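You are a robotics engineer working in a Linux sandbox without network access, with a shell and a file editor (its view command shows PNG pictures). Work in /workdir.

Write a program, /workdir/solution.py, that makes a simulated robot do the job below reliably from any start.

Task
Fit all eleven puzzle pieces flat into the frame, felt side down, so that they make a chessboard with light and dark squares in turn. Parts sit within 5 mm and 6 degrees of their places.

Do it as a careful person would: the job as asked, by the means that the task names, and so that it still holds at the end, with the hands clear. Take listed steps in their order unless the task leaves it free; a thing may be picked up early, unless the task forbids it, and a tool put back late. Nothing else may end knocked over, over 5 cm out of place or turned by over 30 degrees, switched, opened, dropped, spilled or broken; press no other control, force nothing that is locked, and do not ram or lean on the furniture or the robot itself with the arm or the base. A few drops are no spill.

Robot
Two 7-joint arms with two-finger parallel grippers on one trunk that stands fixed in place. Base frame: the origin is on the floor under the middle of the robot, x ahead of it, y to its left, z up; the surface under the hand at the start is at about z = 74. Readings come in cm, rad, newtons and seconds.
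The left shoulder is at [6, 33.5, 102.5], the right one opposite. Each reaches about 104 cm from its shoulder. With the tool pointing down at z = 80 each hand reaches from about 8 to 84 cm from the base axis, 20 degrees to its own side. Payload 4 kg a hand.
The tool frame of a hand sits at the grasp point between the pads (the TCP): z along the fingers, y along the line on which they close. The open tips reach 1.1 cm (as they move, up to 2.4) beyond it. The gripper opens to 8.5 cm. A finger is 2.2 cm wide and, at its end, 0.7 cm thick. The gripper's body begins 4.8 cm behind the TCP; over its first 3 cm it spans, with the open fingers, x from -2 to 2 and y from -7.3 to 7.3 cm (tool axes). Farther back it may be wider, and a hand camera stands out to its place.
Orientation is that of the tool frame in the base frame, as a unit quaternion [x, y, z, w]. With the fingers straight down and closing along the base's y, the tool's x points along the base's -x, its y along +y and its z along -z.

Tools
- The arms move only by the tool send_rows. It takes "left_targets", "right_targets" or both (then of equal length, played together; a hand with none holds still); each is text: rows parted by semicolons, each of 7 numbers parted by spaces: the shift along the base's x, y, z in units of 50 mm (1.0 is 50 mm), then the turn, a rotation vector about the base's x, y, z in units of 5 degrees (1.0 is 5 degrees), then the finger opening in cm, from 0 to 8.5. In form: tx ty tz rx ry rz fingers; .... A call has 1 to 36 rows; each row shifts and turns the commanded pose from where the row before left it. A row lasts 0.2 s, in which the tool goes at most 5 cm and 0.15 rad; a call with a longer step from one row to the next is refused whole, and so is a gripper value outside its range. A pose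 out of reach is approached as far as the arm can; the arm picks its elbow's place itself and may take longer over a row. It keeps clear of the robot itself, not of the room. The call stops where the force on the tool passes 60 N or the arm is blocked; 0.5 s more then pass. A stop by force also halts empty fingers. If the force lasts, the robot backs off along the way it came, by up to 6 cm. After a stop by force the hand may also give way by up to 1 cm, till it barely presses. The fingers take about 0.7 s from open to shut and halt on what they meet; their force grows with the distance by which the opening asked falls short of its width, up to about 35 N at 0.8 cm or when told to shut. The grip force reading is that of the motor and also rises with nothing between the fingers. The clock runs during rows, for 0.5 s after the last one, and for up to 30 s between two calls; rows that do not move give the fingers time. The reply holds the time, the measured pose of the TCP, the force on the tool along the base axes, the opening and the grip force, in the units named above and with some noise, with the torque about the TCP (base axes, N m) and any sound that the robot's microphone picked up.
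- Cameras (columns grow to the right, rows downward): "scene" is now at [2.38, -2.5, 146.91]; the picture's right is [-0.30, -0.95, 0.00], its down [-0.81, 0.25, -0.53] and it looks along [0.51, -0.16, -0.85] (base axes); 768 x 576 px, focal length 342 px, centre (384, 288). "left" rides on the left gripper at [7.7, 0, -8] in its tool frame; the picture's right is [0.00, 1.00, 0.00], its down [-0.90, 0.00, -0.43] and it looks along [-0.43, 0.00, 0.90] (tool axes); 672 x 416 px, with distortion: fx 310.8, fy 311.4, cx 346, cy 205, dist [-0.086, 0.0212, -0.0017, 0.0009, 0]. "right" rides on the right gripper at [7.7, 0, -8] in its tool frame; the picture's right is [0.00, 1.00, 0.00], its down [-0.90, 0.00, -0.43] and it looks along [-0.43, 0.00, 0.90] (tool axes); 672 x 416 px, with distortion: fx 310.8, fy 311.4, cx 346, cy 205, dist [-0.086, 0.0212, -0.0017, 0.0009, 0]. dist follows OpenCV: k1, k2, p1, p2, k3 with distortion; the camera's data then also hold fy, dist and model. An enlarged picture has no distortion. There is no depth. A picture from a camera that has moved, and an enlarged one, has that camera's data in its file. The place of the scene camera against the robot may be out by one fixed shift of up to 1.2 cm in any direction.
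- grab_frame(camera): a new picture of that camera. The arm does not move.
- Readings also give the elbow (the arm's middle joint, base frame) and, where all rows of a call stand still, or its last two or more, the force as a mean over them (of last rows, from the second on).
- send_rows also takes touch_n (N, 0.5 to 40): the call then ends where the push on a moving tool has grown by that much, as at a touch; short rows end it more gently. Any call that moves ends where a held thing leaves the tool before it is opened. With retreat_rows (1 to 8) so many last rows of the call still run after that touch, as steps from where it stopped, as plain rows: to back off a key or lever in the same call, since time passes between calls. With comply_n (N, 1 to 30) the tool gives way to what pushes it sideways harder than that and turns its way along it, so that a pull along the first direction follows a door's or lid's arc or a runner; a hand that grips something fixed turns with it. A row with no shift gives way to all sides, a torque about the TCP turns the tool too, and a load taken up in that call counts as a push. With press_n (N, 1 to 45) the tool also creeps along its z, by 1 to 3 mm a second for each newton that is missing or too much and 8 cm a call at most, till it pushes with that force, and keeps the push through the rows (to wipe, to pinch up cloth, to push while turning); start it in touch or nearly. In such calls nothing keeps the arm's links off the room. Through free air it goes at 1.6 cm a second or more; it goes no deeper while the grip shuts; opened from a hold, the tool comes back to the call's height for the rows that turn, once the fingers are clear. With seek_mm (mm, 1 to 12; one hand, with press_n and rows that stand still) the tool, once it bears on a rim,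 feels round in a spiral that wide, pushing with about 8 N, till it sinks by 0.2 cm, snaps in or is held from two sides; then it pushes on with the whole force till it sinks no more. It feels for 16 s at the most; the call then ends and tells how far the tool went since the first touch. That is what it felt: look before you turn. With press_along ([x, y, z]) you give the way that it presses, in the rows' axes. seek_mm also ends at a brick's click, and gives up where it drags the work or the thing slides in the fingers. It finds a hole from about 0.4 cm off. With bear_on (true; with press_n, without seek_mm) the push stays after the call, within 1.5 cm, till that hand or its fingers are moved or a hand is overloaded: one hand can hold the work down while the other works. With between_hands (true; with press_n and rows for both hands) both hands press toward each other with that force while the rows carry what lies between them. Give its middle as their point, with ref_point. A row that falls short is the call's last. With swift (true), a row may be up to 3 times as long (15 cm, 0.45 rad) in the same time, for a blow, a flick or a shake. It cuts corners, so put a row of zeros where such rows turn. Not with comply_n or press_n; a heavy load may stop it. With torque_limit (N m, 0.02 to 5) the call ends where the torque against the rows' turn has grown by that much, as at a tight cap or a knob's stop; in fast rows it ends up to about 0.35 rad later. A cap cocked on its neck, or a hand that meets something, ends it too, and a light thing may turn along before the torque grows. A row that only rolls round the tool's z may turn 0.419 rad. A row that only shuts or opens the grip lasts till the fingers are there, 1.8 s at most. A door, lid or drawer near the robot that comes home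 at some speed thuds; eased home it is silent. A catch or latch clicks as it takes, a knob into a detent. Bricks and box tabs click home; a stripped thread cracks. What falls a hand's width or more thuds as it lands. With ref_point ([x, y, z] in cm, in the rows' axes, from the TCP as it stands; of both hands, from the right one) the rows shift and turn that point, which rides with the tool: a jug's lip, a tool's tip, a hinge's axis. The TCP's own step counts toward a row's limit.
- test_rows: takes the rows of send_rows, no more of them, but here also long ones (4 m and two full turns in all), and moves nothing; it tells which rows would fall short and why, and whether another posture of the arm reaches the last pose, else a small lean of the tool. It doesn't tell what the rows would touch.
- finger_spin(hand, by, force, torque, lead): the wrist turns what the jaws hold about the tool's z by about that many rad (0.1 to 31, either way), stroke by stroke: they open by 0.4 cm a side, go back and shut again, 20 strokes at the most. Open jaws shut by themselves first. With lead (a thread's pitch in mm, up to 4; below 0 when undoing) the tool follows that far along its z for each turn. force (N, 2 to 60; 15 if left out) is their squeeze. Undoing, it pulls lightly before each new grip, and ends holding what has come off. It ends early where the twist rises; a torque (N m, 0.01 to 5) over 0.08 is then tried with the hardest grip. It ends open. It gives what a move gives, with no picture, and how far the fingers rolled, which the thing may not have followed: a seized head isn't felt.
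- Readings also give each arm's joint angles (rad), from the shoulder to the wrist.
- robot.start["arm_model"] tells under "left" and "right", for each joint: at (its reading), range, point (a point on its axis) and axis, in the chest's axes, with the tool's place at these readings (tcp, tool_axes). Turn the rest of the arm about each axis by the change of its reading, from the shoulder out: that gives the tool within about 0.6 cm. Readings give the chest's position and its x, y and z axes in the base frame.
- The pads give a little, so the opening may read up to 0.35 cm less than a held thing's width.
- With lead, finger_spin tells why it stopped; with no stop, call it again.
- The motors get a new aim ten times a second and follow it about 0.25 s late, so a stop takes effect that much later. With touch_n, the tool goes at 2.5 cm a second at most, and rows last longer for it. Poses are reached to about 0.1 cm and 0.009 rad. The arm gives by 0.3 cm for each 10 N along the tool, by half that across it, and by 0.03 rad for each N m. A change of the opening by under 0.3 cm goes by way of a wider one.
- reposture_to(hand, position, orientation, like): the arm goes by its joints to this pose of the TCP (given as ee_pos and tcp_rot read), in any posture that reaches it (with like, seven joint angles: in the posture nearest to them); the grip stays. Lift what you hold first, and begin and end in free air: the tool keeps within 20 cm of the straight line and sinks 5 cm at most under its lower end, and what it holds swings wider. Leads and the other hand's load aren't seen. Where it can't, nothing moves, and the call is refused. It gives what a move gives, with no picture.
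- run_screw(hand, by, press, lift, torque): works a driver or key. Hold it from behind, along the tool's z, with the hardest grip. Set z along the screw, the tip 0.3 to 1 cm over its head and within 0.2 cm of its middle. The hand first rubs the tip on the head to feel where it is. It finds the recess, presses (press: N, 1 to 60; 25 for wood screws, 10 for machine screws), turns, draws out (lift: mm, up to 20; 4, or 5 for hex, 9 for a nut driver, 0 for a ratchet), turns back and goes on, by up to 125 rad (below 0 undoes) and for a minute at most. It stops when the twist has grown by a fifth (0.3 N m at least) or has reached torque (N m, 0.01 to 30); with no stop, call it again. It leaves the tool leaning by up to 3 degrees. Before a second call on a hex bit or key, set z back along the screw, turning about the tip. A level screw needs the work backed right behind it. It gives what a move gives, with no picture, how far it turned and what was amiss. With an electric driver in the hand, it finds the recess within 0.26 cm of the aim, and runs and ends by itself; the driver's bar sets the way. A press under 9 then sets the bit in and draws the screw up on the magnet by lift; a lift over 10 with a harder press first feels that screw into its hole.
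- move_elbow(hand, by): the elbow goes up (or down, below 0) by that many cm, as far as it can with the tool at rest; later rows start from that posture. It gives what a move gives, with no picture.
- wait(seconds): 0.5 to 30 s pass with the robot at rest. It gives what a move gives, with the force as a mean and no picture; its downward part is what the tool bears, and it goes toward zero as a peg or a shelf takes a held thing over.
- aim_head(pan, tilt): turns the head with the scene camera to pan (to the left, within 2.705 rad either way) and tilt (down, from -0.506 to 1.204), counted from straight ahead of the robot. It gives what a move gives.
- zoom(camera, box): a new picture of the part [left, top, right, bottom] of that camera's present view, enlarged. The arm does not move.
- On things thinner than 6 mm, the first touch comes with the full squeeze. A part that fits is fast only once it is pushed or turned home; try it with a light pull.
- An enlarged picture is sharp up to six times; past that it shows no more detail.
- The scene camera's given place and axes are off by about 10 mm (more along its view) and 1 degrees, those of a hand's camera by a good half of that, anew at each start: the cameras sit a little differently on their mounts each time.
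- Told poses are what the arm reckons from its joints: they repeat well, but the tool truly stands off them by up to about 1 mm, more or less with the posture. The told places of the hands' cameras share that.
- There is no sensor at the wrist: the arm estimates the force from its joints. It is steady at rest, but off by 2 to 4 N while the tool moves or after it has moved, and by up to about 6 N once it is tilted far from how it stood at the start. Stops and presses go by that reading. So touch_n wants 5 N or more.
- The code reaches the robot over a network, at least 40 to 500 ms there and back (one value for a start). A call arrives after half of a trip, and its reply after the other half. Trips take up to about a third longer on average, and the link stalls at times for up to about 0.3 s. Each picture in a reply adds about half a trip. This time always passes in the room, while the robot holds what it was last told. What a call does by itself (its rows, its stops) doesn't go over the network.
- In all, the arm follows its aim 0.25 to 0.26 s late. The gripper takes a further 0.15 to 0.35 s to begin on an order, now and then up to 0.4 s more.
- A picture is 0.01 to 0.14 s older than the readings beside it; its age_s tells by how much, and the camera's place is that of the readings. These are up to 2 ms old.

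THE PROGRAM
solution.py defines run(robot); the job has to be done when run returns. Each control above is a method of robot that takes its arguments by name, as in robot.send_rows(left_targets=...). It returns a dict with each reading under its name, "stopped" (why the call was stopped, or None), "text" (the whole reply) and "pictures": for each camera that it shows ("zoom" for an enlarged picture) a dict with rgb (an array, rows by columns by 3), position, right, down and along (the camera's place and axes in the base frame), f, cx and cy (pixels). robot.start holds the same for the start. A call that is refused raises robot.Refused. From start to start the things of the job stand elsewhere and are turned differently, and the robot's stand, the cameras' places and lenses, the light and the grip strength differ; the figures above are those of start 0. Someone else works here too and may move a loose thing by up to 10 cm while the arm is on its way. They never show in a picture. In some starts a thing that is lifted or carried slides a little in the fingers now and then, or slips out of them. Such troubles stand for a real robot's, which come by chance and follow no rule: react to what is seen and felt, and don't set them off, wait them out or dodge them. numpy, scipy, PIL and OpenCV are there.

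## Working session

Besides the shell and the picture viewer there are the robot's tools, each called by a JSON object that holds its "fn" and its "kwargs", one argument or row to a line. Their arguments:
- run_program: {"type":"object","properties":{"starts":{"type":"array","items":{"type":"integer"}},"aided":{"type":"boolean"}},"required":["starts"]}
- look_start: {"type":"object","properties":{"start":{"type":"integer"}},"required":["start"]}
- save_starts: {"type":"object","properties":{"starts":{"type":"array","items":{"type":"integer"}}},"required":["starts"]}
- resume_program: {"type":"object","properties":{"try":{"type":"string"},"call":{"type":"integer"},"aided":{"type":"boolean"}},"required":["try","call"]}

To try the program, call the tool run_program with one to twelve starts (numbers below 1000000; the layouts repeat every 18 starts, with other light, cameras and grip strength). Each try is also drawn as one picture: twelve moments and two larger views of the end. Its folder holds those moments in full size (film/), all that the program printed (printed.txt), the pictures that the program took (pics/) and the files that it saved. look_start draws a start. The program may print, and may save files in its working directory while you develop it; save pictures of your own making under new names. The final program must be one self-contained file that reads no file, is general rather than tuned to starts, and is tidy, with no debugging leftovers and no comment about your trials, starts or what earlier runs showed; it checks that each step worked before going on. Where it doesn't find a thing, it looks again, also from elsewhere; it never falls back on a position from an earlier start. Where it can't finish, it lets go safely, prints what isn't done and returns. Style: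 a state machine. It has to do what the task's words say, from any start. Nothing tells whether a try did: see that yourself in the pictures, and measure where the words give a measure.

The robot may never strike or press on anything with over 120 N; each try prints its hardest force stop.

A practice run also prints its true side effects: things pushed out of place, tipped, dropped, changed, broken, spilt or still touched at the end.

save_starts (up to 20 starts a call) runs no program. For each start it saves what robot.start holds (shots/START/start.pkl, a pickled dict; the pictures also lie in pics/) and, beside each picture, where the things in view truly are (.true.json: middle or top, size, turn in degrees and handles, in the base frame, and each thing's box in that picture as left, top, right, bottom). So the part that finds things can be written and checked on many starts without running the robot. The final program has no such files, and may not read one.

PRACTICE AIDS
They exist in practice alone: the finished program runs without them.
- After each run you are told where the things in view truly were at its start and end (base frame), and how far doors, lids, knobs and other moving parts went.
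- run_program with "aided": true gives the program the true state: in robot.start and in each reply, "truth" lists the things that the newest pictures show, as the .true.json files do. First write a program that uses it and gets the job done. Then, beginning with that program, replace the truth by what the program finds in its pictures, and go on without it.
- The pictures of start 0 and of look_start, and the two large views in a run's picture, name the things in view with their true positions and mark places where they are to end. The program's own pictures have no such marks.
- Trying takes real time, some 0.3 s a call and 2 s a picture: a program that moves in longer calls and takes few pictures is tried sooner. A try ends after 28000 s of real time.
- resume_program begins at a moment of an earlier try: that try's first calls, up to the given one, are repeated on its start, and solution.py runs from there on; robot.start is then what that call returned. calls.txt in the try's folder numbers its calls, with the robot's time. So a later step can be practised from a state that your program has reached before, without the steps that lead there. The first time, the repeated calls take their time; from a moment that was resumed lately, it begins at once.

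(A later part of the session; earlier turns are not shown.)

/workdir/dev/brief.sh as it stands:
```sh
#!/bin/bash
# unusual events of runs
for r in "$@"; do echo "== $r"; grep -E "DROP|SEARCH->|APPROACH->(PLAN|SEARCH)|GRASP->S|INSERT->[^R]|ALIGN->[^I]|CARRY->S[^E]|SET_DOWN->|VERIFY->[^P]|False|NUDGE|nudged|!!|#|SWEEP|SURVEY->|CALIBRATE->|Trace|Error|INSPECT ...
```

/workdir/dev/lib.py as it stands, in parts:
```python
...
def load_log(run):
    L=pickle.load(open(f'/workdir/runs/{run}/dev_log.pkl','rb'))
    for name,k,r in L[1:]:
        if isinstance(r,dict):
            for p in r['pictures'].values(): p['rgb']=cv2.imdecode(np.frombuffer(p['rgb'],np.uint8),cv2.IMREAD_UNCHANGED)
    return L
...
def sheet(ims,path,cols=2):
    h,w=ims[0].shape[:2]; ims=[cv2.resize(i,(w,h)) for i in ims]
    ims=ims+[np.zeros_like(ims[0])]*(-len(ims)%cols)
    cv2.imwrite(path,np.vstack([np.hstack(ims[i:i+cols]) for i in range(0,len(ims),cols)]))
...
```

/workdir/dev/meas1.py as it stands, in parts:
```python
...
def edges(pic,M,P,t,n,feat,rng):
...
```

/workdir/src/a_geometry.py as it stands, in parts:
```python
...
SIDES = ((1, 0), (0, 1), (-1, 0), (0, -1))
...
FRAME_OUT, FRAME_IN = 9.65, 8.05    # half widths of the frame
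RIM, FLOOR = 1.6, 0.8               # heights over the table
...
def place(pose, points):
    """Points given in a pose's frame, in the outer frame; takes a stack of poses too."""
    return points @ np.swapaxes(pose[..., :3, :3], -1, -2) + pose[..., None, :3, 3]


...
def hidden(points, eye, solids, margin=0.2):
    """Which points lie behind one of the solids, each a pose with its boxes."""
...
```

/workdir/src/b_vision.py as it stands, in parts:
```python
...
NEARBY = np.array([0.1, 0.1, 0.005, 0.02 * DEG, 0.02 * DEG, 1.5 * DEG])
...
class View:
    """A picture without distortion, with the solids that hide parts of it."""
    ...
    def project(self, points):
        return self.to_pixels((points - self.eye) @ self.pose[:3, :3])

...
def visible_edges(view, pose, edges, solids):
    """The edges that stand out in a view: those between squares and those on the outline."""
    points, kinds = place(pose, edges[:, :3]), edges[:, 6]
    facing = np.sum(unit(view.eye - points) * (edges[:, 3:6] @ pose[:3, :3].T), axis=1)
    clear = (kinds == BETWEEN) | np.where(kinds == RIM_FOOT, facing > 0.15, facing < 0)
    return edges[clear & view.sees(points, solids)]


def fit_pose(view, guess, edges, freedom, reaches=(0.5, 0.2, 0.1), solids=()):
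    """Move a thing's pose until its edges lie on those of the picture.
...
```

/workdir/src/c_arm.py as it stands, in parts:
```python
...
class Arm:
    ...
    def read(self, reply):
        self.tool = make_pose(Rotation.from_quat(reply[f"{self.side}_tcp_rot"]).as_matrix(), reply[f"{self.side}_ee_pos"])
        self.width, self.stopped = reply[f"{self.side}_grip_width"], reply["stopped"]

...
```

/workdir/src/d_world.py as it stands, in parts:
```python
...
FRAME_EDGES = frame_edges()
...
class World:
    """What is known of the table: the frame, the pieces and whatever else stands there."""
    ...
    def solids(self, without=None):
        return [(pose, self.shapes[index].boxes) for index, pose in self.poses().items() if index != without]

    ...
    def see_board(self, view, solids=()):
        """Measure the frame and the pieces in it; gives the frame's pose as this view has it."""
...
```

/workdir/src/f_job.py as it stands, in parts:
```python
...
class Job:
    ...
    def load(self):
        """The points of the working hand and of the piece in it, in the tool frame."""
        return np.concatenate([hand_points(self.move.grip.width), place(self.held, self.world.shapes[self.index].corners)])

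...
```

{"fn": "run_program", "kwargs": {
  "starts": [19,21,22,23,25,26]
}}

```text
start 19: the program ran to its end; ended at 611 s after 456 calls; force stops 0; side effects: none; picture: runs/009_start19/film.png
truly, at the start (base frame, cm): puzzle frame middle [42.0, -15.4, 74.8], turned -97.0 degrees; puzzle piece middle [31.8, -36.2, 74.9], turned -116.0 degrees; puzzle piece middle [44.6, -41.6, 74.9], turned 159.0 degrees; puzzle piece middle [66.7, -20.7, 74.9], turned -151.0 degrees; puzzle piece middle [43.9, 12.9, 74.9], turned -103.0 degrees; puzzle piece middle [51.4, -32.7, 74.9], turned 70.0 degrees; puzzle piece middle [52.9, 24.9, 74.9], turned -139.0 degrees; puzzle piece middle [32.1, 22.7, 74.9], turned -120.0 degrees; puzzle piece middle [32.2, -52.4, 74.9], turned 147.0 degrees; puzzle piece middle [55.1, 11.6, 74.9], turned 175.0 degrees; puzzle piece middle [62.4, -6.3, 74.9], turned 53.0 degrees; puzzle piece middle [33.0, 6.1, 74.9], turned -89.0 degrees; trackball ball middle [55.8, -44.7, 76.5], turned 141.0 degrees; small dish middle [55.8, -44.7, 75.1], turned -127.0 degrees
truly, at the end (base frame, cm): puzzle frame middle [42.1, -15.4, 74.8], turned -98.0 degrees; puzzle piece middle [48.7, -12.2, 75.7], turned 172.0 degrees; puzzle piece middle [45.8, -10.8, 75.7], turned 173.0 degrees; puzzle piece middle [40.8, -9.2, 75.7], turned 173.0 degrees; puzzle piece middle [36.6, -10.6, 75.7], turned 172.0 degrees; puzzle piece middle [38.4, -12.9, 75.7], turned 173.0 degrees; puzzle piece middle [42.2, -14.4, 75.7], turned 172.0 degrees; puzzle piece middle [47.0, -17.1, 75.7], turned 171.0 degrees; puzzle piece middle [36.7, -17.7, 75.7], turned 173.0 degrees; puzzle piece middle [46.3, -21.0, 75.7], turned 172.0 degrees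; puzzle piece middle [42.3, -20.5, 75.7], turned 172.0 degrees; puzzle piece middle [37.3, -20.9, 75.7], turned 173.0 degrees; trackball ball middle [55.8, -44.7, 76.5], turned 141.0 degrees; new gear middle [44.7, -66.0, 76.0], turned -90.0 degrees; small dish middle [55.8, -44.7, 75.1], turned -127.0 degrees; gear cover middle [34.7, -70.0, 75.3], turned -90.0 degrees
Piece L./DL/LD/D. is in place, 1 of 11.
Piece LDLD/DL.. is in place, 2 of 11.
Piece .D/DL/.D/.L is in place, 3 of 11.
Piece .L.L/LDLD is in place, 4 of 11.
Piece LD/DL/L./D. is in place, 5 of 11.
Piece .DL/DLD/..L slipped in the fingers or out of them.
Piece .DL/DLD/..L is in place, 6 of 11.
Piece LD/DL/.D is in place, 7 of 11.
Piece .DL/.LD/LD. is in place, 8 of 11.
Piece .D./DL./LDL is in place, 9 of 11.
Piece LDL/DL./L.. is in place, 10 of 11.
Piece LD/DL/.D is in place, 10 of 11.
Piece LD/DL/.D is in place, 10 of 11.
Piece LD/DL/.D is in place, 10 of 11.
Piece .D./DLD/.DL is in place, 11 of 11.
All eleven pieces lie in the frame.

start 21: the program ran to its end; ended at 629 s after 465 calls; force stops 0; side effects: none; picture: runs/009_start21/film.png
truly, at the start (base frame, cm): puzzle frame middle [53.3, -11.2, 74.8], turned -94.0 degrees; puzzle piece middle [50.9, -25.6, 74.9], turned 82.0 degrees; puzzle piece middle [44.8, -47.4, 74.9], turned -89.0 degrees; puzzle piece middle [66.9, -28.8, 74.9], turned 106.0 degrees; puzzle piece middle [49.0, 24.1, 74.9], turned -14.0 degrees; puzzle piece middle [35.4, -27.3, 74.9], turned 2.0 degrees; puzzle piece middle [36.4, -16.7, 74.9], turned 30.0 degrees; puzzle piece middle [70.7, 29.5, 74.9], turned -73.0 degrees; puzzle piece middle [47.8, -34.5, 74.9], turned 160.0 degrees; puzzle piece middle [38.2, 28.4, 74.9], turned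 -108.0 degrees; puzzle piece middle [38.4, 4.4, 74.9], turned -88.0 degrees; puzzle piece middle [59.6, 7.3, 74.9], turned -29.0 degrees; trackball ball middle [60.0, -44.4, 76.5], turned 154.0 degrees; small dish middle [60.0, -44.4, 75.1], turned -114.0 degrees; new gear middle [49.7, -61.0, 76.0], turned -90.0 degrees
truly, at the end (base frame, cm): puzzle frame middle [53.3, -11.2, 74.8], turned -93.0 degrees; puzzle piece middle [56.9, -17.5, 75.7], turned 87.0 degrees; puzzle piece middle [58.1, -14.5, 75.7], turned 87.0 degrees; puzzle piece middle [59.4, -9.4, 75.7], turned 87.0 degrees; puzzle piece middle [57.5, -5.4, 75.7], turned 87.0 degrees; puzzle piece middle [55.4, -7.2, 75.7], turned 86.0 degrees; puzzle piece middle [54.4, -11.2, 75.7], turned 86.0 degrees; puzzle piece middle [51.9, -16.0, 75.7], turned 85.0 degrees; puzzle piece middle [50.4, -5.9, 75.7], turned 87.0 degrees; puzzle piece middle [47.9, -15.9, 75.7], turned 87.0 degrees; puzzle piece middle [48.3, -11.8, 75.7], turned 87.0 degrees; puzzle piece middle [47.4, -6.8, 75.7], turned 87.0 degrees; new gear middle [49.7, -61.0, 76.0], turned -90.0 degrees; gear cover middle [39.7, -65.0, 75.3], turned -90.0 degrees; trackball ball middle [60.0, -44.4, 76.5], turned 154.0 degrees; gear holder middle [49.7, -65.0, 75.0], turned -90.0 degrees
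Piece L./DL/LD/D. is in place, 1 of 11.
Piece LDLD/DL.. is in place, 2 of 11.
Piece .DL/DLD/..L is in place, 3 of 11.
Piece LD/DL/L./D. is in place, 4 of 11.
Piece .D/DL/.D/.L is in place, 5 of 11.
Piece .L.L/LDLD is in place, 6 of 11.
Piece LD/DL/.D is in place, 7 of 11.
Piece .DL/.LD/LD. slipped in the fingers or out of them.
Piece .DL/.LD/LD. is in place, 8 of 11.
Piece .D./DL./LDL is in place, 9 of 11.
Piece LDL/DL./L.. is in place, 10 of 11.
All eleven pieces lie in the frame.

start 22: the program ran to its end; ended at 502 s after 379 calls; force stops 0; side effects: none; picture: runs/009_start22/film.png
truly, at the start (base frame, cm): puzzle frame middle [49.4, -3.2, 74.8], turned -82.0 degrees; puzzle piece middle [47.5, -19.4, 74.9], turned -99.0 degrees; puzzle piece middle [50.6, -43.2, 74.9], turned -158.0 degrees; puzzle piece middle [40.4, -28.1, 74.9], turned 1.0 degrees; puzzle piece middle [33.5, 25.2, 74.9], turned 28.0 degrees; puzzle piece middle [31.2, -41.5, 74.9], turned -53.0 degrees; puzzle piece middle [68.6, 27.9, 74.9], turned -127.0 degrees; puzzle piece middle [43.1, 29.8, 74.9], turned 45.0 degrees; puzzle piece middle [66.7, -20.9, 74.9], turned -102.0 degrees; puzzle piece middle [38.5, 13.3, 74.9], turned -67.0 degrees; puzzle piece middle [30.5, 4.2, 74.9], turned 175.0 degrees; puzzle piece middle [63.4, 17.5, 74.9], turned 22.0 degrees; trackball ball middle [63.4, -33.5, 76.5], turned 167.0 degrees; small dish middle [63.4, -33.5, 75.1], turned -101.0 degrees
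truly, at the end (base frame, cm): puzzle frame middle [49.4, -3.2, 74.8], turned -82.0 degrees; puzzle piece middle [44.0, -8.0, 75.7], turned 8.0 degrees; puzzle piece middle [47.1, -8.6, 75.7], turned 7.0 degrees; puzzle piece middle [52.2, -8.9, 75.7], turned 8.0 degrees; puzzle piece middle [55.9, -6.4, 75.7], turned 8.0 degrees; puzzle piece middle [53.7, -4.7, 75.7], turned 7.0 degrees; puzzle piece middle [49.6, -4.2, 75.7], turned 8.0 degrees; puzzle piece middle [44.4, -2.9, 75.7], turned 8.0 degrees; puzzle piece middle [54.0, 0.4, 75.7], turned 8.0 degrees; puzzle piece middle [43.8, 1.2, 75.7], turned 8.0 degrees; puzzle piece middle [47.8, 1.7, 75.7], turned 8.0 degrees; puzzle piece middle [52.6, 3.3, 75.7], turned 7.0 degrees; new gear middle [44.7, -56.0, 76.0], turned -90.0 degrees; gear cover middle [34.7, -60.0, 75.3], turned -90.0 degrees; output gear middle [44.7, -64.0, 76.9], turned -90.0 degrees; gear holder middle [44.7, -60.0, 75.0], turned -90.0 degrees
Piece LDLD/DL.. is in place, 1 of 11.
Piece .DL/DLD/..L is in place, 2 of 11.
Piece LD/DL/L./D. is in place, 3 of 11.
Piece .D./DL./LDL is in place, 4 of 11.
Piece LDL/DL./L.. is in place, 5 of 11.
Piece .D/DL/.D/.L is in place, 6 of 11.
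Piece .D./DLD/.DL is in place, 7 of 11.
Piece L./DL/LD/D. is in place, 8 of 11.
Piece .DL/.LD/LD. is in place, 9 of 11.
Piece .L.L/LDLD is in place, 10 of 11.
Piece LD/DL/.D is in place, 11 of 11.
All eleven pieces lie in the frame.

start 23: the program ran to its end; ended at 503 s after 377 calls; force stops 0; side effects: none; picture: runs/009_start23/film.png
truly, at the start (base frame, cm): puzzle frame middle [69.6, -0.2, 74.8], turned 3.0 degrees; puzzle piece middle [61.4, -15.7, 74.9], turned -72.0 degrees; puzzle piece middle [56.9, -39.8, 74.9], turned 61.0 degrees; puzzle piece middle [82.0, -21.2, 74.9], turned 68.0 degrees; puzzle piece middle [74.0, 17.9, 74.9], turned 32.0 degrees; puzzle piece middle [55.5, -28.8, 74.9], turned -94.0 degrees; puzzle piece middle [47.7, 35.8, 74.9], turned -138.0 degrees; puzzle piece middle [61.8, 20.6, 74.9], turned -90.0 degrees; puzzle piece middle [47.9, 4.6, 74.9], turned 61.0 degrees; puzzle piece middle [58.1, 30.7, 74.9], turned -62.0 degrees; puzzle piece middle [50.6, -6.3, 74.9], turned -125.0 degrees; puzzle piece middle [48.4, 18.3, 74.9], turned 97.0 degrees; trackball ball middle [71.7, -41.9, 76.5], turned 150.0 degrees; small dish middle [71.7, -41.9, 75.1], turned -118.0 degrees
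truly, at the end (base frame, cm): puzzle frame middle [69.6, -0.2, 74.8], turned 3.0 degrees; puzzle piece middle [63.8, -4.5, 75.7], turned 3.0 degrees; puzzle piece middle [66.9, -5.4, 75.7], turned 3.0 degrees; puzzle piece middle [71.9, -6.1, 75.7], turned 3.0 degrees; puzzle piece middle [75.7, -3.8, 75.7], turned 4.0 degrees; puzzle piece middle [73.7, -1.9, 75.7], turned 4.0 degrees; puzzle piece middle [69.7, -1.2, 75.7], turned 3.0 degrees; puzzle piece middle [64.5, 0.6, 75.7], turned 3.0 degrees; puzzle piece middle [74.5, 3.1, 75.7], turned 3.0 degrees; puzzle piece middle [64.3, 4.6, 75.7], turned 3.0 degrees; puzzle piece middle [68.4, 4.8, 75.7], turned 3.0 degrees; puzzle piece middle [73.3, 6.1, 75.7], turned 3.0 degrees; gear cover middle [49.7, -60.0, 75.3], turned -90.0 degrees; new gear middle [59.7, -56.0, 76.0], turned -90.0 degrees; output gear middle [59.7, -64.0, 76.9], turned -90.0 degrees; gear holder middle [59.7, -60.0, 75.0], turned -90.0 degrees
Piece L./DL/LD/D. is in place, 1 of 11.
Piece .DL/.LD/LD. is in place, 2 of 11.
Piece .L.L/LDLD is in place, 3 of 11.
Piece LDLD/DL.. is in place, 4 of 11.
Piece LD/DL/.D is in place, 5 of 11.
Piece LD/DL/L./D. is in place, 6 of 11.
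Piece .DL/DLD/..L is in place, 7 of 11.
Piece .D./DL./LDL is in place, 8 of 11.
Piece .D/DL/.D/.L is in place, 9 of 11.
Piece LDL/DL./L.. is in place, 10 of 11.
Piece .D./DLD/.DL is in place, 11 of 11.
All eleven pieces lie in the frame.

start 25: the program ran to its end; ended at 539 s after 366 calls; force stops 0; side effects: none; picture: runs/009_start25/film.png
truly, at the start (base frame, cm): puzzle frame middle [54.7, 0.8, 74.8], turned -176.0 degrees; puzzle piece middle [64.4, -34.0, 74.9], turned 32.0 degrees; puzzle piece middle [51.0, -47.5, 74.9], turned 56.0 degrees; puzzle piece middle [49.6, -28.7, 74.9], turned -108.0 degrees; puzzle piece middle [74.5, -11.9, 74.9], turned 36.0 degrees; puzzle piece middle [51.5, -18.7, 74.9], turned 94.0 degrees; puzzle piece middle [49.8, 25.8, 74.9], turned -20.0 degrees; puzzle piece middle [57.8, 33.6, 74.9], turned 96.0 degrees; puzzle piece middle [62.3, -18.2, 74.9], turned -20.0 degrees; puzzle piece middle [76.2, 25.3, 74.9], turned -22.0 degrees; puzzle piece middle [66.6, 19.2, 74.9], turned 117.0 degrees; puzzle piece middle [81.4, 4.7, 74.9], turned -34.0 degrees
truly, at the end (base frame, cm): puzzle frame middle [54.7, 0.8, 74.8], turned -176.0 degrees; puzzle piece middle [50.2, 6.5, 75.7], turned -85.0 degrees; puzzle piece middle [49.5, 3.5, 75.7], turned -86.0 degrees; puzzle piece middle [48.9, -1.6, 75.7], turned -85.0 degrees; puzzle piece middle [51.2, -5.5, 75.7], turned -86.0 degrees; puzzle piece middle [53.1, -3.3, 75.7], turned -86.0 degrees; puzzle piece middle [53.7, 0.8, 75.7], turned -86.0 degrees; puzzle piece middle [55.3, 5.9, 75.7], turned -86.0 degrees; puzzle piece middle [58.1, -3.9, 75.7], turned -86.0 degrees; puzzle piece middle [59.3, 6.2, 75.7], turned -86.0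 degrees; puzzle piece middle [59.6, 2.2, 75.7], turned -86.0 degrees; puzzle piece middle [61.0, -2.6, 75.7], turned -86.0 degrees; gear cover middle [49.7, -65.0, 75.3], turned -90.0 degrees; new gear middle [59.7, -61.0, 76.0], turned -90.0 degrees; gear holder middle [59.7, -65.0, 75.0], turned -90.0 degrees; output gear middle [59.7, -69.0, 76.9], turned -90.0 degrees
Piece L./DL/LD/D. is in place, 1 of 11.
Piece .DL/.LD/LD. is in place, 2 of 11.
Piece .D/DL/.D/.L is in place, 3 of 11.
Piece .L.L/LDLD is in place, 4 of 11.
Piece LDLD/DL.. is in place, 5 of 11.
Piece .DL/DLD/..L is in place, 6 of 11.
Piece .D./DL./LDL is in place, 7 of 11.
Piece LDL/DL./L.. is in place, 8 of 11.
Piece LD/DL/.D is in place, 9 of 11.
Piece LD/DL/L./D. is in place, 10 of 11.
Piece .D./DLD/.DL is in place, 11 of 11.
All eleven pieces lie in the frame.

start 26: the program ran to its end; ended at 535 s after 390 calls; force stops 0; side effects: none; picture: runs/009_start26/film.png
truly, at the start (base frame, cm): puzzle frame middle [73.7, -7.0, 74.8], turned -90.0 degrees; puzzle piece middle [57.1, -10.9, 74.9], turned -35.0 degrees; puzzle piece middle [59.0, -28.8, 74.9], turned 179.0 degrees; puzzle piece middle [66.5, -49.5, 74.9], turned -100.0 degrees; puzzle piece middle [83.0, 34.4, 74.9], turned -140.0 degrees; puzzle piece middle [68.1, -28.1, 74.9], turned 35.0 degrees; puzzle piece middle [55.1, 2.6, 74.9], turned 101.0 degrees; puzzle piece middle [70.9, 17.6, 74.9], turned 32.0 degrees; puzzle piece middle [78.1, -29.1, 74.9], turned -109.0 degrees; puzzle piece middle [71.6, 8.1, 74.9], turned -88.0 degrees; puzzle piece middle [85.7, 14.8, 74.9], turned 143.0 degrees; puzzle piece middle [57.1, 13.7, 74.9], turned -91.0 degrees; trackball ball middle [76.6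, -43.9, 76.5], turned -150.0 degrees; small dish middle [76.6, -43.9, 75.1], turned -58.0 degrees; new gear middle [69.7, -61.0, 76.0], turned -90.0 degrees; gear cover middle [59.7, -65.0, 75.3], turned -90.0 degrees
truly, at the end (base frame, cm): puzzle frame middle [73.7, -7.0, 74.8], turned -90.0 degrees; puzzle piece middle [69.7, -1.0, 75.7], turned -90.0 degrees; puzzle piece middle [68.7, -4.0, 75.7], turned -90.0 degrees; puzzle piece middle [67.7, -9.0, 75.7], turned -89.0 degrees; puzzle piece middle [69.8, -13.1, 75.7], turned -90.0 degrees; puzzle piece middle [71.7, -11.0, 75.7], turned -90.0 degrees; puzzle piece middle [72.7, -7.1, 75.7], turned -90.0 degrees; puzzle piece middle [74.7, -2.0, 75.7], turned -90.0 degrees; puzzle piece middle [76.7, -12.0, 75.7], turned -90.0 degrees; puzzle piece middle [78.8, -2.1, 75.7], turned -90.0 degrees; puzzle piece middle [78.7, -6.0, 75.7], turned -90.0 degrees; puzzle piece middle [79.7, -11.0, 75.7], turned -90.0 degrees; gear cover middle [59.7, -65.0, 75.3], turned -90.0 degrees
Piece L./DL/LD/D. is in place, 1 of 11.
Piece LDL/DL./L.. is in place, 2 of 11.
Piece LDLD/DL.. is in place, 3 of 11.
Piece .DL/DLD/..L is in place, 4 of 11.
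Piece LD/DL/L./D. is in place, 5 of 11.
Piece .D/DL/.D/.L is in place, 6 of 11.
Piece .L.L/LDLD is in place, 7 of 11.
Piece LD/DL/.D is in place, 8 of 11.
Piece .D./DLD/.DL is in place, 9 of 11.
Piece .DL/.LD/LD. is in place, 10 of 11.
Piece .D./DL./LDL is in place, 11 of 11.
All eleven pieces lie in the frame.
```

```bash
cd /workdir && dev/brief.sh 009_start19 009_start21 009_start22 009_start23 009_start25 009_start26 | grep -v "SURVEY->\|CALIBRATE->CALIBRATE"
```

```text
== 009_start19
CALIBRATE->FIND_FRAME 31-52 table 74.000 [ 0.3 -0.93 -0.93 0.21 -0.04 -0.15] [-0.26 0.47 -0.89 -0.05 0.35 0.06]
 # 212 send_rows z80.72 F [0.6, 0.3, 0.4] g 4.64 stopped in row 9 (right hand): left
CARRY->SLIPPED 211-212 
 file 7 [-0.36 +26.18 -23.0d z-0.80 s0.0] False
SEARCH->PLAN 215-217 (33.54 -43.61 75.80 y149.4 s0.0) 
 # 297 send_rows z79.55 F [0.7, -0.7, 0.7] g 5.9 stopped in row 8 (left hand): touch
INSERT->ALIGN 297-299 
 # 386 send_rows z79.60 F [-0.5, -1.2, 1.5] g 5.9 stopped in row 6 (right hand): touch
INSERT->ALIGN 386-388 
 # 393 send_rows z79.53 F [0.6, -0.9, 1.5] g 5.9 stopped in row 8 (right hand): touch
INSERT->ALIGN 393-395 
ALIGN->CARRY 396-396 
 # 401 send_rows z76.99 F [-0.4, -1.2, 1.6] g 5.9 stopped in row 13 (right hand): touch
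SET_DOWN->PLAN 399-403 (60.51 -26.46 75.80 y-179.7 s0.0) 
PLAN->NUDGE 404-403 piece 5
 nudged 5 [-0.16 +0.13 +1.4d z-0.00 s0.0] -> [-0.00 +0.00 +0.0d z-0.00 s0.0]
 # 407 send_rows z79.19 F [-0.4, -0.7, 0.8] g 1.3 stopped in row 8 (right hand): touch
NUDGE->VERIFY 404-409 
PLAN->NUDGE 411-410 piece 5
 nudged 5 [-0.14 +0.06 +0.8d z-0.00 s0.0] -> [+0.00 -0.00 +0.0d z-0.00 s0.0]
 # 414 send_rows z79.16 F [0.6, -0.7, 1.3] g 1.3 stopped in row 8 (right hand): touch
NUDGE->VERIFY 411-416 
PLAN->NUDGE 418-417 piece 5
 nudged 5 [-0.09 +0.02 +1.0d z-0.00 s0.0] -> [+0.00 +0.00 +0.0d z-0.00 s0.0]
 # 421 send_rows z79.19 F [0.3, -0.6, 0.7] g 1.3 stopped in row 8 (right hand): touch
NUDGE->VERIFY 418-423 
PLAN->INSPECT 452-451 
INSPECT->DONE 452-454
== 009_start21
CALIBRATE->FIND_FRAME 29-50 table 74.015 [-0.88 -0.05 -0.25 -0.11 0. 0.04] [ 0.52 -0.05 0.35 -0.39 -0.22 -0.18]
 # 143 send_rows z79.64 F [0.2, -0.4, 0.4] g 5.95 stopped in row 6 (right hand): touch
INSERT->ALIGN 143-145 
 # 149 send_rows z79.56 F [0.2, 0.0, 2.0] g 5.92 stopped in row 8 (right hand): touch
INSERT->ALIGN 149-151 
 # 156 send_rows z79.46 F [-0.9, 0.7, 1.6] g 5.92 stopped in row 10 (right hand): touch
INSERT->ALIGN 156-158 
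 # 303 send_rows z83.57 F [-0.2, 1.8, -0.9] g 4.64 stopped in row 4 (right hand): left
CARRY->SLIPPED 300-303 
 file 1 [-1.69 -1.52 +44.9d z+2.11 s17.4] False
SEARCH->PLAN 306-308 (59.44 -16.20 78.72 y131.7 s17.4) 
 # 359 send_rows z77.62 F [-1.2, 0.1, 1.0] g 3.93 stopped in row 6 (right hand): touch
 # 409 send_rows z79.62 F [-1.1, -0.3, 1.0] g 5.92 stopped in row 7 (left hand): touch
INSERT->ALIGN 409-411 
 # 416 send_rows z79.59 F [0.2, -0.1, -1.0] g 5.92 stopped in row 10 (left hand): touch
INSERT->ALIGN 416-418 
 # 423 send_rows z79.53 F [-0.3, -0.5, 0.1] g 5.92 stopped in row 11 (left hand): touch
INSERT->ALIGN 423-425 
 # 434 send_rows z79.55 F [-0.2, -1.9, -0.8] g 5.92 stopped in row 10 (left hand): touch
INSERT->ALIGN 434-436 
 # 441 send_rows z79.55 F [-1.1, -1.3, -0.2] g 5.92 stopped in row 9 (left hand): touch
INSERT->ALIGN 441-443 
VERIFY->SEARCH 457-457 0:-0.11,+0.08,+0.2 10:-0.11,+0.11,+0.0 7:-0.11,+0.17,+1.0 4:+0.02,+0.22,+0.5 3:+0.05,+0.13,+0.6 2:+0.11,-0.09,+0.6 5:
SEARCH->PLAN 458-460 (51.91 -16.14 76.61 y85.2 s0.0) 
PLAN->INSPECT 461-460 
INSPECT->DONE 461-463
== 009_start22
CALIBRATE->FIND_FRAME 58-77 table 73.960 [ 0.06 0.29 -0.06 0.6 0.16 -0.18] [-0.34 -0.39 0.36 0.2 0.26 0.22]
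 # 141 send_rows z77.72 F [1.2, -0.6, 2.7] g 5.91 stopped in row 16 (right hand): touch
PLAN->INSPECT 375-374 
INSPECT->DONE 375-377
== 009_start23
CALIBRATE->FIND_FRAME 42-63 table 73.975 [-0.41 -0.02 1.49 -0.13 -0.4 -0.28] [ 0.04 -0.22 0.35 0.37 0.12 -0.32]
APPROACH->SEARCH 210-214 
 file 4 [-19.50 -25.72 -96.7d z-0.80 s0.0] False
SEARCH->PLAN 215-217 (55.60 -28.82 75.78 y-93.4 s0.0) 
PLAN->INSPECT 373-372 
INSPECT->DONE 373-375
== 009_start25
CALIBRATE->FIND_FRAME 46-65 table 73.975 [-0.12 -0.19 1.33 -0.36 -0.39 -0.63] [-0.45 -0.13 -0.12 0.1 -0.34 -0. ]
PLAN->INSPECT 362-361 
INSPECT->DONE 362-364
== 009_start26
CALIBRATE->FIND_FRAME 30-51 table 73.960 [ 0.16 -0.4 0.53 0.03 -0.05 -0.2 ] [-0.04 0.47 -0.48 -0.43 0.24 0.23]
 # 358 send_rows z76.67 F [-1.1, 1.7, 2.2] g 5.92 stopped in row 12 (left hand): touch
SET_DOWN->PLAN 356-360 (63.53 12.52 75.76 y-99.8 s0.0) 
PLAN->INSPECT 386-385 
INSPECT->DONE 386-388
```

```bash
cd /workdir && f() { sed -n "/$2/,/$3/p" runs/$1/dev_log.txt | sed -E 's/ q \[.*//; s/stopped in row.*//; s/ +/ /g' | cut -c1-210; }; f 009_start19 "PLAN->APPROACH calls 36[0-9]" "PLAN->NUDGE" | head -30; echo; f 009_start21 "PLAN->APPROACH calls 1[12][0-9]" "VERIFY" | head -34; echo;  f 009_start21 "PLAN->APPROACH calls 3[89][0-9]" "SEARCH->PLAN" | grep -v best; grep -h "mount\|^CALIB" runs/009_start2[235]/dev_log.txt | cut -c1-120
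```

```text
PLAN->APPROACH calls 365-364 t499 r746 piece 6 right w5.9 lean0 depth0.78 drop0.90 spot False at (32.02 22.77 75.80 y-120.0 s0.0)
APPROACH->GRASP calls 365-368 t503 r750 (32.09 22.72 75.80 y-120.1 s0.0) 
GRASP->CARRY calls 369-375 t513 r758 width 5.90
CARRY->ALIGN calls 376-377 t518 r763 
 both 378 [+0.03 -0.01 +0.1d z+2.68 s0.5] inhand [ 0.01 -0.08 -0.02 0.27 0.06 0.19] board (42.06 -15.39 73.96 y172.4 s0.6)
 best alone [-0.06 0.04 -1.43] gap -0.089
 both 382 [-0.04 -0.00 -1.2d z+2.14 s0.6] inhand [ 0.02 -0.05 -0.01 0.25 -0.02 0.2 ] board (42.05 -15.38 73.95 y172.4 s0.5)
 best alone [-0.06 0.05 -1.38] gap -0.091
ALIGN->INSERT calls 378-385 t526 r772 
 # 386 send_rows z79.60 F [-0.5, -1.2, 1.5] g 5.9 
 both 387 [-0.15 +0.08 -1.5d z+1.84 s0.5] inhand [ 0. -0.05 -0.04 0.59 0.18 0.2 ] board (42.05 -15.38 73.95 y172.4 s0.5)
INSERT->ALIGN calls 386-388 t529 r777 
 both 389 [-0.10 +0.02 -1.6d z+2.68 s0.3] inhand [-0. -0.07 -0.02 0.31 0.07 0.1 ] board (42.07 -15.38 73.97 y172.4 s0.5)
 best alone [-0.06 0.05 -1.37] gap -0.091
ALIGN->INSERT calls 389-392 t533 r781 
 # 393 send_rows z79.53 F [0.6, -0.9, 1.5] g 5.9 
 both 394 [-0.14 +0.11 -1.3d z+1.79 s0.8] inhand [ 0.02 -0.07 -0.04 0.64 0.23 0.07] board (42.07 -15.38 73.93 y172.3 s0.5)
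INSERT->ALIGN calls 393-395 t536 r787 
 both 396 [+0.00 +0.13 -1.4d z+2.69 s0.4] inhand [-0. -0.08 -0.02 0.39 0.22 -0.09] board (42.07 -15.38 73.96 y172.4 s0.5)
 best alone [-0.07 0.04 -1.31] gap -0.084
ALIGN->CARRY calls 396-396 t536 r788 
CARRY->SET_DOWN calls 397-398 t539 r791 
 # 401 send_rows z76.99 F [-0.4, -1.2, 1.6] g 5.9 
SET_DOWN->PLAN calls 399-403 t547 r799 (60.51 -26.46 75.80 y-179.7 s0.0) 
 best alone [-0.07 0.04 -1.31] gap -0.084
PLAN->NUDGE calls 404-403 t547 r799 piece 5

PLAN->APPROACH calls 120-119 t169 r236 piece 7 right w5.9 lean0 depth0.78 drop0.00 spot False at (47.72 -34.58 75.81 y160.3 s0.0)
APPROACH->GRASP calls 120-125 t178 r246 (47.73 -34.48 75.82 y160.4 s0.0) 
GRASP->CARRY calls 126-132 t188 r258 width 5.95
CARRY->ALIGN calls 133-134 t191 r264 
 both 135 [-0.16 -0.36 +0.1d z+2.62 s0.4] inhand [ 0.01 0.04 -0.04 0.03 -0.05 0.14] board (52.94 -11.16 74.03 y86.8 s0.3)
 best alone [-0.07 -0.16 -0.77] gap 0.124
 both 139 [-0.14 -0.18 -0.4d z+2.22 s0.4] inhand [-0. 0.01 -0.06 0.05 -0.05 -0.02] board (52.95 -11.15 74.02 y86.7 s0.2)
 best alone [-0.07 -0.16 -0.77] gap 0.124
ALIGN->INSERT calls 135-142 t199 r281 
 # 143 send_rows z79.64 F [0.2, -0.4, 0.4] g 5.95 
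 both 144 [-0.06 -0.13 -0.7d z+1.84 s0.3] inhand [ 0.04 0.04 -0.04 0.1 -0.09 0.09] board (52.95 -11.14 74.02 y86.7 s0.1)
INSERT->ALIGN calls 143-145 t202 r288 
 both 146 [-0.08 -0.10 -0.8d z+2.69 s0.4] inhand [ 0.03 0.05 -0.03 0.08 -0.11 0.05] board (52.93 -11.14 74.02 y86.7 s0.1)
 best alone [-0.07 -0.16 -0.77] gap 0.124
ALIGN->INSERT calls 146-148 t205 r293 
 # 149 send_rows z79.56 F [0.2, 0.0, 2.0] g 5.92 
 both 150 [-0.10 -0.21 -1.0d z+1.80 s0.9] inhand [ 0. 0.02 -0. 0.94 -0.02 -0.15] board (52.94 -11.13 74.02 y86.7 s0.1)
INSERT->ALIGN calls 149-151 t209 r302 
 both 152 [-0.10 -0.15 -1.0d z+2.67 s0.8] inhand [ 0.01 0.02 -0. 1.01 -0.06 -0.17] board (52.94 -11.13 74.02 y86.7 s0.0)
 best alone [-0.07 -0.16 -0.77] gap 0.124
ALIGN->INSERT calls 152-155 t212 r309 
 # 156 send_rows z79.46 F [-0.9, 0.7, 1.6] g 5.92 
 both 157 [-0.00 -0.20 -0.5d z+1.72 s4.5] inhand [ 0.01 0.02 0. 5.92 0.25 -0.1 ] board (52.96 -11.14 74.00 y86.7 s0.0)
INSERT->ALIGN calls 156-158 t216 r318 
 both 159 [+0.01 +0.06 -0.5d z+2.68 s4.5] inhand [ 0.05 0.02 0.02 5.99 0.32 -0.11] board (52.93 -11.10 74.00 y86.7 s0.0)
 best alone [-0.07 -0.16 -0.77] gap 0.124
 both 162 [-0.16 -0.24 -1.0d z+2.14 s0.2] inhand [ 0.02 0. 0.01 5.99 0.43 -0.11] board (52.94 -11.12 74.00 y86.7 s0.1)
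 best alone [-0.07 -0.16 -0.77] gap 0.124
ALIGN->INSERT calls 159-165 t223 r331 
 both 167 [-0.06 -0.33 -1.3d z+0.19 s0.7] inhand [ 0.01 -0.03 -0.01 6.01 0.44 -0.06] board (52.93 -11.18 73.97 y87.0 s0.4)
 best all [ 0.01 -0.22 0.04] gap -0.067
INSERT->RELEASE calls 166-169 t230 r345 
RELEASE->VERIFY calls 170-171 t233 r350 

PLAN->APPROACH calls 387-386 t535 r777 piece 6 left w5.9 lean0 depth0.78 drop0.90 spot False at (70.59 29.92 75.81 y-73.4 s0.0)
APPROACH->GRASP calls 387-392 t542 r783 (70.66 29.51 75.81 y-73.3 s0.0) 
GRASP->CARRY calls 393-399 t552 r790 width 5.92
CARRY->ALIGN calls 400-401 t559 r798 
 both 402 [-0.17 -0.07 +0.7d z+2.79 s0.4] inhand [-0.2 0.1 -0.05 0.06 -0. 0.79] board (53.19 -11.17 73.87 y87.1 s0.3)
 both 405 [-0.01 +0.01 -1.3d z+2.14 s0.3] inhand [-0.18 0.08 -0.05 0.11 0.05 0.92] board (53.18 -11.17 73.86 y87.1 s0.3)
ALIGN->INSERT calls 402-408 t565 r807 
 # 409 send_rows z79.62 F [-1.1, -0.3, 1.0] g 5.92 
 both 410 [-0.04 +0.02 -1.2d z+1.97 s0.2] inhand [-0.19 0.06 -0.06 0.22 0.12 0.93] board (53.19 -11.17 73.87 y87.1 s0.3)
INSERT->ALIGN calls 409-411 t569 r812 
 both 412 [-0.01 +0.07 -1.4d z+2.67 s0.3] inhand [-0.17 0.07 -0.05 0.11 0.08 0.76] board (53.21 -11.16 73.87 y87.1 s0.3)
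ALIGN->INSERT calls 412-415 t572 r816 
 # 416 send_rows z79.59 F [0.2, -0.1, -1.0] g 5.92 
 both 417 [-0.10 -0.09 -1.8d z+1.95 s0.6] inhand [-0.19 0.08 -0.06 0.23 0.12 0.86] board (53.18 -11.18 73.86 y87.0 s0.3)
INSERT->ALIGN calls 416-418 t576 r822 
 both 419 [+0.00 -0.00 -1.9d z+2.68 s0.3] inhand [-0.18 0.08 -0.04 0.09 0.02 0.7 ] board (53.18 -11.18 73.87 y87.0 s0.3)
ALIGN->INSERT calls 419-422 t580 r827 
 # 423 send_rows z79.53 F [-0.3, -0.5, 0.1] g 5.92 
 both 424 [-0.04 +0.12 -1.3d z+1.92 s0.3] inhand [-0.21 0.09 -0.02 0.08 -0.3 1.02] board (53.17 -11.17 73.86 y87.1 s0.3)
INSERT->ALIGN calls 423-425 t585 r834 
 both 426 [+0.07 +0.13 -1.5d z+2.81 s0.4] inhand [-0.23 0.08 -0.01 0.01 -0.41 0.69] board (53.20 -11.18 73.86 y87.1 s0.2)
 both 430 [-0.06 -0.11 -1.6d z+2.14 s0.1] inhand [-0.2 0.07 -0.02 0.07 -0.35 0.96] board (53.20 -11.19 73.86 y87.1 s0.2)
ALIGN->INSERT calls 426-433 t593 r843 
 # 434 send_rows z79.55 F [-0.2, -1.9, -0.8] g 5.92 
 both 435 [-0.17 -0.10 -1.6d z+1.96 s0.5] inhand [-0.21 0.09 -0.01 0.07 -0.38 0.9 ] board (53.19 -11.19 73.85 y87.1 s0.2)
INSERT->ALIGN calls 434-436 t597 r848 
 both 437 [-0.05 +0.08 -1.9d z+2.65 s1.0] inhand [-0.19 0.08 0. 0.01 -0.42 0.72] board (53.19 -11.18 73.87 y87.1 s0.2)
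ALIGN->INSERT calls 437-440 t600 r852 
 # 441 send_rows z79.55 F [-1.1, -1.3, -0.2] g 5.92 
 both 442 [-0.03 -0.10 -1.3d z+1.94 s0.3] inhand [-0.15 0.06 0. 0.11 -0.36 0.93] board (53.20 -11.17 73.88 y87.1 s0.2)
INSERT->ALIGN calls 441-443 t604 r858 
 both 444 [+0.05 -0.05 -1.5d z+2.56 s0.3] inhand [-0.17 0.08 0. 0.02 -0.46 0.75] board (53.20 -11.18 73.87 y87.1 s0.2)
 both 448 [-0.17 +0.05 -1.3d z+2.13 s0.3] inhand [-0.14 0.08 -0. 0.1 -0.34 0.98] board (53.21 -11.14 73.86 y87.1 s0.2)
ALIGN->INSERT calls 444-451 t612 r866 
 both 453 [-0.13 +0.11 -1.7d z+0.95 s0.6] inhand [-0.2 0.09 0. -0.09 -0.8 1.07] board (53.21 -11.17 73.89 y87.1 s0.3)
INSERT->RELEASE calls 452-454 t616 r875 
RELEASE->VERIFY calls 455-456 t619 r878 
VERIFY->SEARCH calls 457-457 t619 r879 0:-0.11,+0.08,+0.2 10:-0.11,+0.11,+0.0 7:-0.11,+0.17,+1.0 4:+0.02,+0.22,+0.5 3:+0.05,+0.13,+0.6 2:+0.11,-0.09,+0.6 5:-0.00,-0.04,-0.3 1:-0.06,-0.07,+0.4 9:+0.03,-0.02,+0.6
 file 6 [+0.12 +0.08 -2.0d z-0.24 s9.9] True
SEARCH->PLAN calls 458-460 t621 r882 (51.91 -16.14 76.61 y85.2 s0.0) 
   mount 5 [ 0.06  0.3  -0.08  0.6   0.16 -0.19] (63.44 17.48 75.80 y22.5 s0.0) worst 0.6
   mount 5 [ 0.06  0.29 -0.06  0.6   0.16 -0.18] (63.44 17.48 75.78 y22.5 s0.0) worst 0.6
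CALIBRATE->CALIBRATE calls 21-40 t56 r93 table 73.980 [ 0.06  0.29 -0.06  0.6   0.16 -0.18] [0. 0. 0. 0. 0. 0.]
CALIBRATE->CALIBRATE calls 41-57 t77 r121 table 73.980 [ 0.06  0.29 -0.06  0.6   0.16 -0.18] [0. 0. 0. 0. 0. 0.]
   mount 5 [-0.34 -0.37  0.32  0.21  0.25  0.22] (66.65 -20.93 75.78 y-101.9 s0.0) worst 1.0
   mount 5 [-0.34 -0.39  0.36  0.2   0.26  0.22] (66.65 -20.93 75.74 y-101.9 s0.0) worst 1.0
CALIBRATE->FIND_FRAME calls 58-77 t103 r152 table 73.960 [ 0.06  0.29 -0.06  0.6   0.16 -0.18] [-0.34 -0.39  0.36  0.2  
   mount 5 [-0.41 -0.01  1.48 -0.13 -0.4  -0.27] (48.29 18.26 75.80 y97.4 s0.0) worst 0.5
   mount 5 [-0.41 -0.02  1.49 -0.13 -0.4  -0.28] (48.29 18.26 75.79 y97.4 s0.0) worst 0.6
CALIBRATE->CALIBRATE calls 22-41 t61 r89 table 73.990 [-0.41 -0.02  1.49 -0.13 -0.4  -0.28] [0. 0. 0. 0. 0. 0.]
   mount 5 [ 0.04 -0.21  0.32  0.37  0.12 -0.31] (56.94 -39.74 75.79 y61.1 s0.0) worst 0.6
   mount 5 [ 0.04 -0.22  0.35  0.37  0.12 -0.32] (56.94 -39.75 75.76 y61.1 s0.0) worst 0.6
CALIBRATE->FIND_FRAME calls 42-63 t90 r126 table 73.975 [-0.41 -0.02  1.49 -0.13 -0.4  -0.28] [ 0.04 -0.22  0.35  0.37  
   mount 5 [-0.12 -0.18  1.3  -0.36 -0.39 -0.62] (57.85 33.61 75.80 y96.3 s0.0) worst 0.9
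   mount 5 [-0.12 -0.19  1.33 -0.36 -0.39 -0.63] (57.85 33.61 75.77 y96.3 s0.0) worst 0.9
CALIBRATE->CALIBRATE calls 9-28 t55 r72 table 73.970 [-0.12 -0.19  1.33 -0.36 -0.39 -0.63] [0. 0. 0. 0. 0. 0.]
CALIBRATE->CALIBRATE calls 29-45 t75 r100 table 73.970 [-0.12 -0.19  1.33 -0.36 -0.39 -0.63] [0. 0. 0. 0. 0. 0.]
   mount 5 [-0.45 -0.13 -0.11  0.1  -0.34 -0.01] (64.37 -34.05 75.77 y32.4 s0.0) worst 0.7
   mount 5 [-0.45 -0.13 -0.12  0.1  -0.34 -0.  ] (64.37 -34.05 75.78 y32.4 s0.0) worst 0.7
CALIBRATE->FIND_FRAME calls 46-65 t104 r133 table 73.975 [-0.12 -0.19  1.33 -0.36 -0.39 -0.63] [-0.45 -0.13 -0.12  0.1  
```

```bash
cd /workdir && cat >> dev/lib.py <<'E'
def load_snap(run):
    S,clutter,top=pickle.load(open(f'/workdir/runs/{run}/dev_snap.pkl','rb'))
    return {s['n']:s for s in S},clutter.astype(np.float32),top
def restore(W,L,s):
    W.table,W.frame,W.loose,W.seated=s['table'],s['frame'],dict(s['loose']),dict(s['seated'])
    v=View(L[s['n']][2]['pictures']['zoom'],s['mount'],s['solids']); v.tool=s['tool']; return v
def overlay(v,items,scale=2,gain=1.3):
    im=cv2.resize(np.clip(v.rgb[...,::-1]*gain,0,255).astype(np.uint8),None,fx=scale,fy=scale,interpolation=cv2.INTER_CUBIC)
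    for pts,col in items:
        px=pts if pts.shape[1]==2 else v.project(pts)
        for p in px:
            if abs(p).max()<5000: cv2.circle(im,tuple(np.rint((p+.5)*scale-.5).astype(int)),1,col,-1)
    return im
E
cat > tmp/v3.py <<'E'
exec(open('/workdir/dev/lib.py').read())
run=sys.argv[1]; L=load_log(run); S,_,_=load_snap(run); W=World(); ims=[]
for n in map(int,sys.argv[2:]):
    s=S[n]; v=restore(W,L,s); piece=s['tool']@s['held'] if s['held'] is not None else s['last_seen']; sh=W.shapes[s['index']]
    b=W.see_board(v,[(piece,sh.boxes)])
    rim=FRAME_EDGES[~hidden(place(W.frame,FRAME_EDGES[:,:3]),v.eye,W.solids())]
    f=fit_pose(v,b,rim,NEARBY,(0.2,0.1),[(piece,sh.boxes)]); print(n,b[:3,3],f.support,len(f.marks.points),f.spread)
    inner=np.array([(nx*FRAME_IN-ny*t,ny*FRAME_IN+nx*t,RIM) for nx,ny in SIDES for t in np.linspace(-8,8,33)])
    items=[(place(b,visible_edges(v,b,rim,[])[:,:3]),(0,0,255)),(f.marks.pixels,(0,255,0)),(place(b,inner),(255,255,0)),(place(piece,sh.edges[:,:3]),(255,0,255))]
    items+=[(place(b@p,W.shapes[i].light_edges[:,:3]),(255,128,0)) for i,p in W.seated.items()]
    ims.append(overlay(v,items))
sheet(ims,'tmp/a.png',1)
E
python tmp/v3.py 009_start21 144 410
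```

```text
144 [ 52.947 -11.135  74.022] 0.9782608695652174 45 [0.006 0.1   0.004 0.    0.    0.001]
410 [ 53.187 -11.173  73.868] 1.0 83 [0.006 0.009 0.004 0.    0.    0.001]
```

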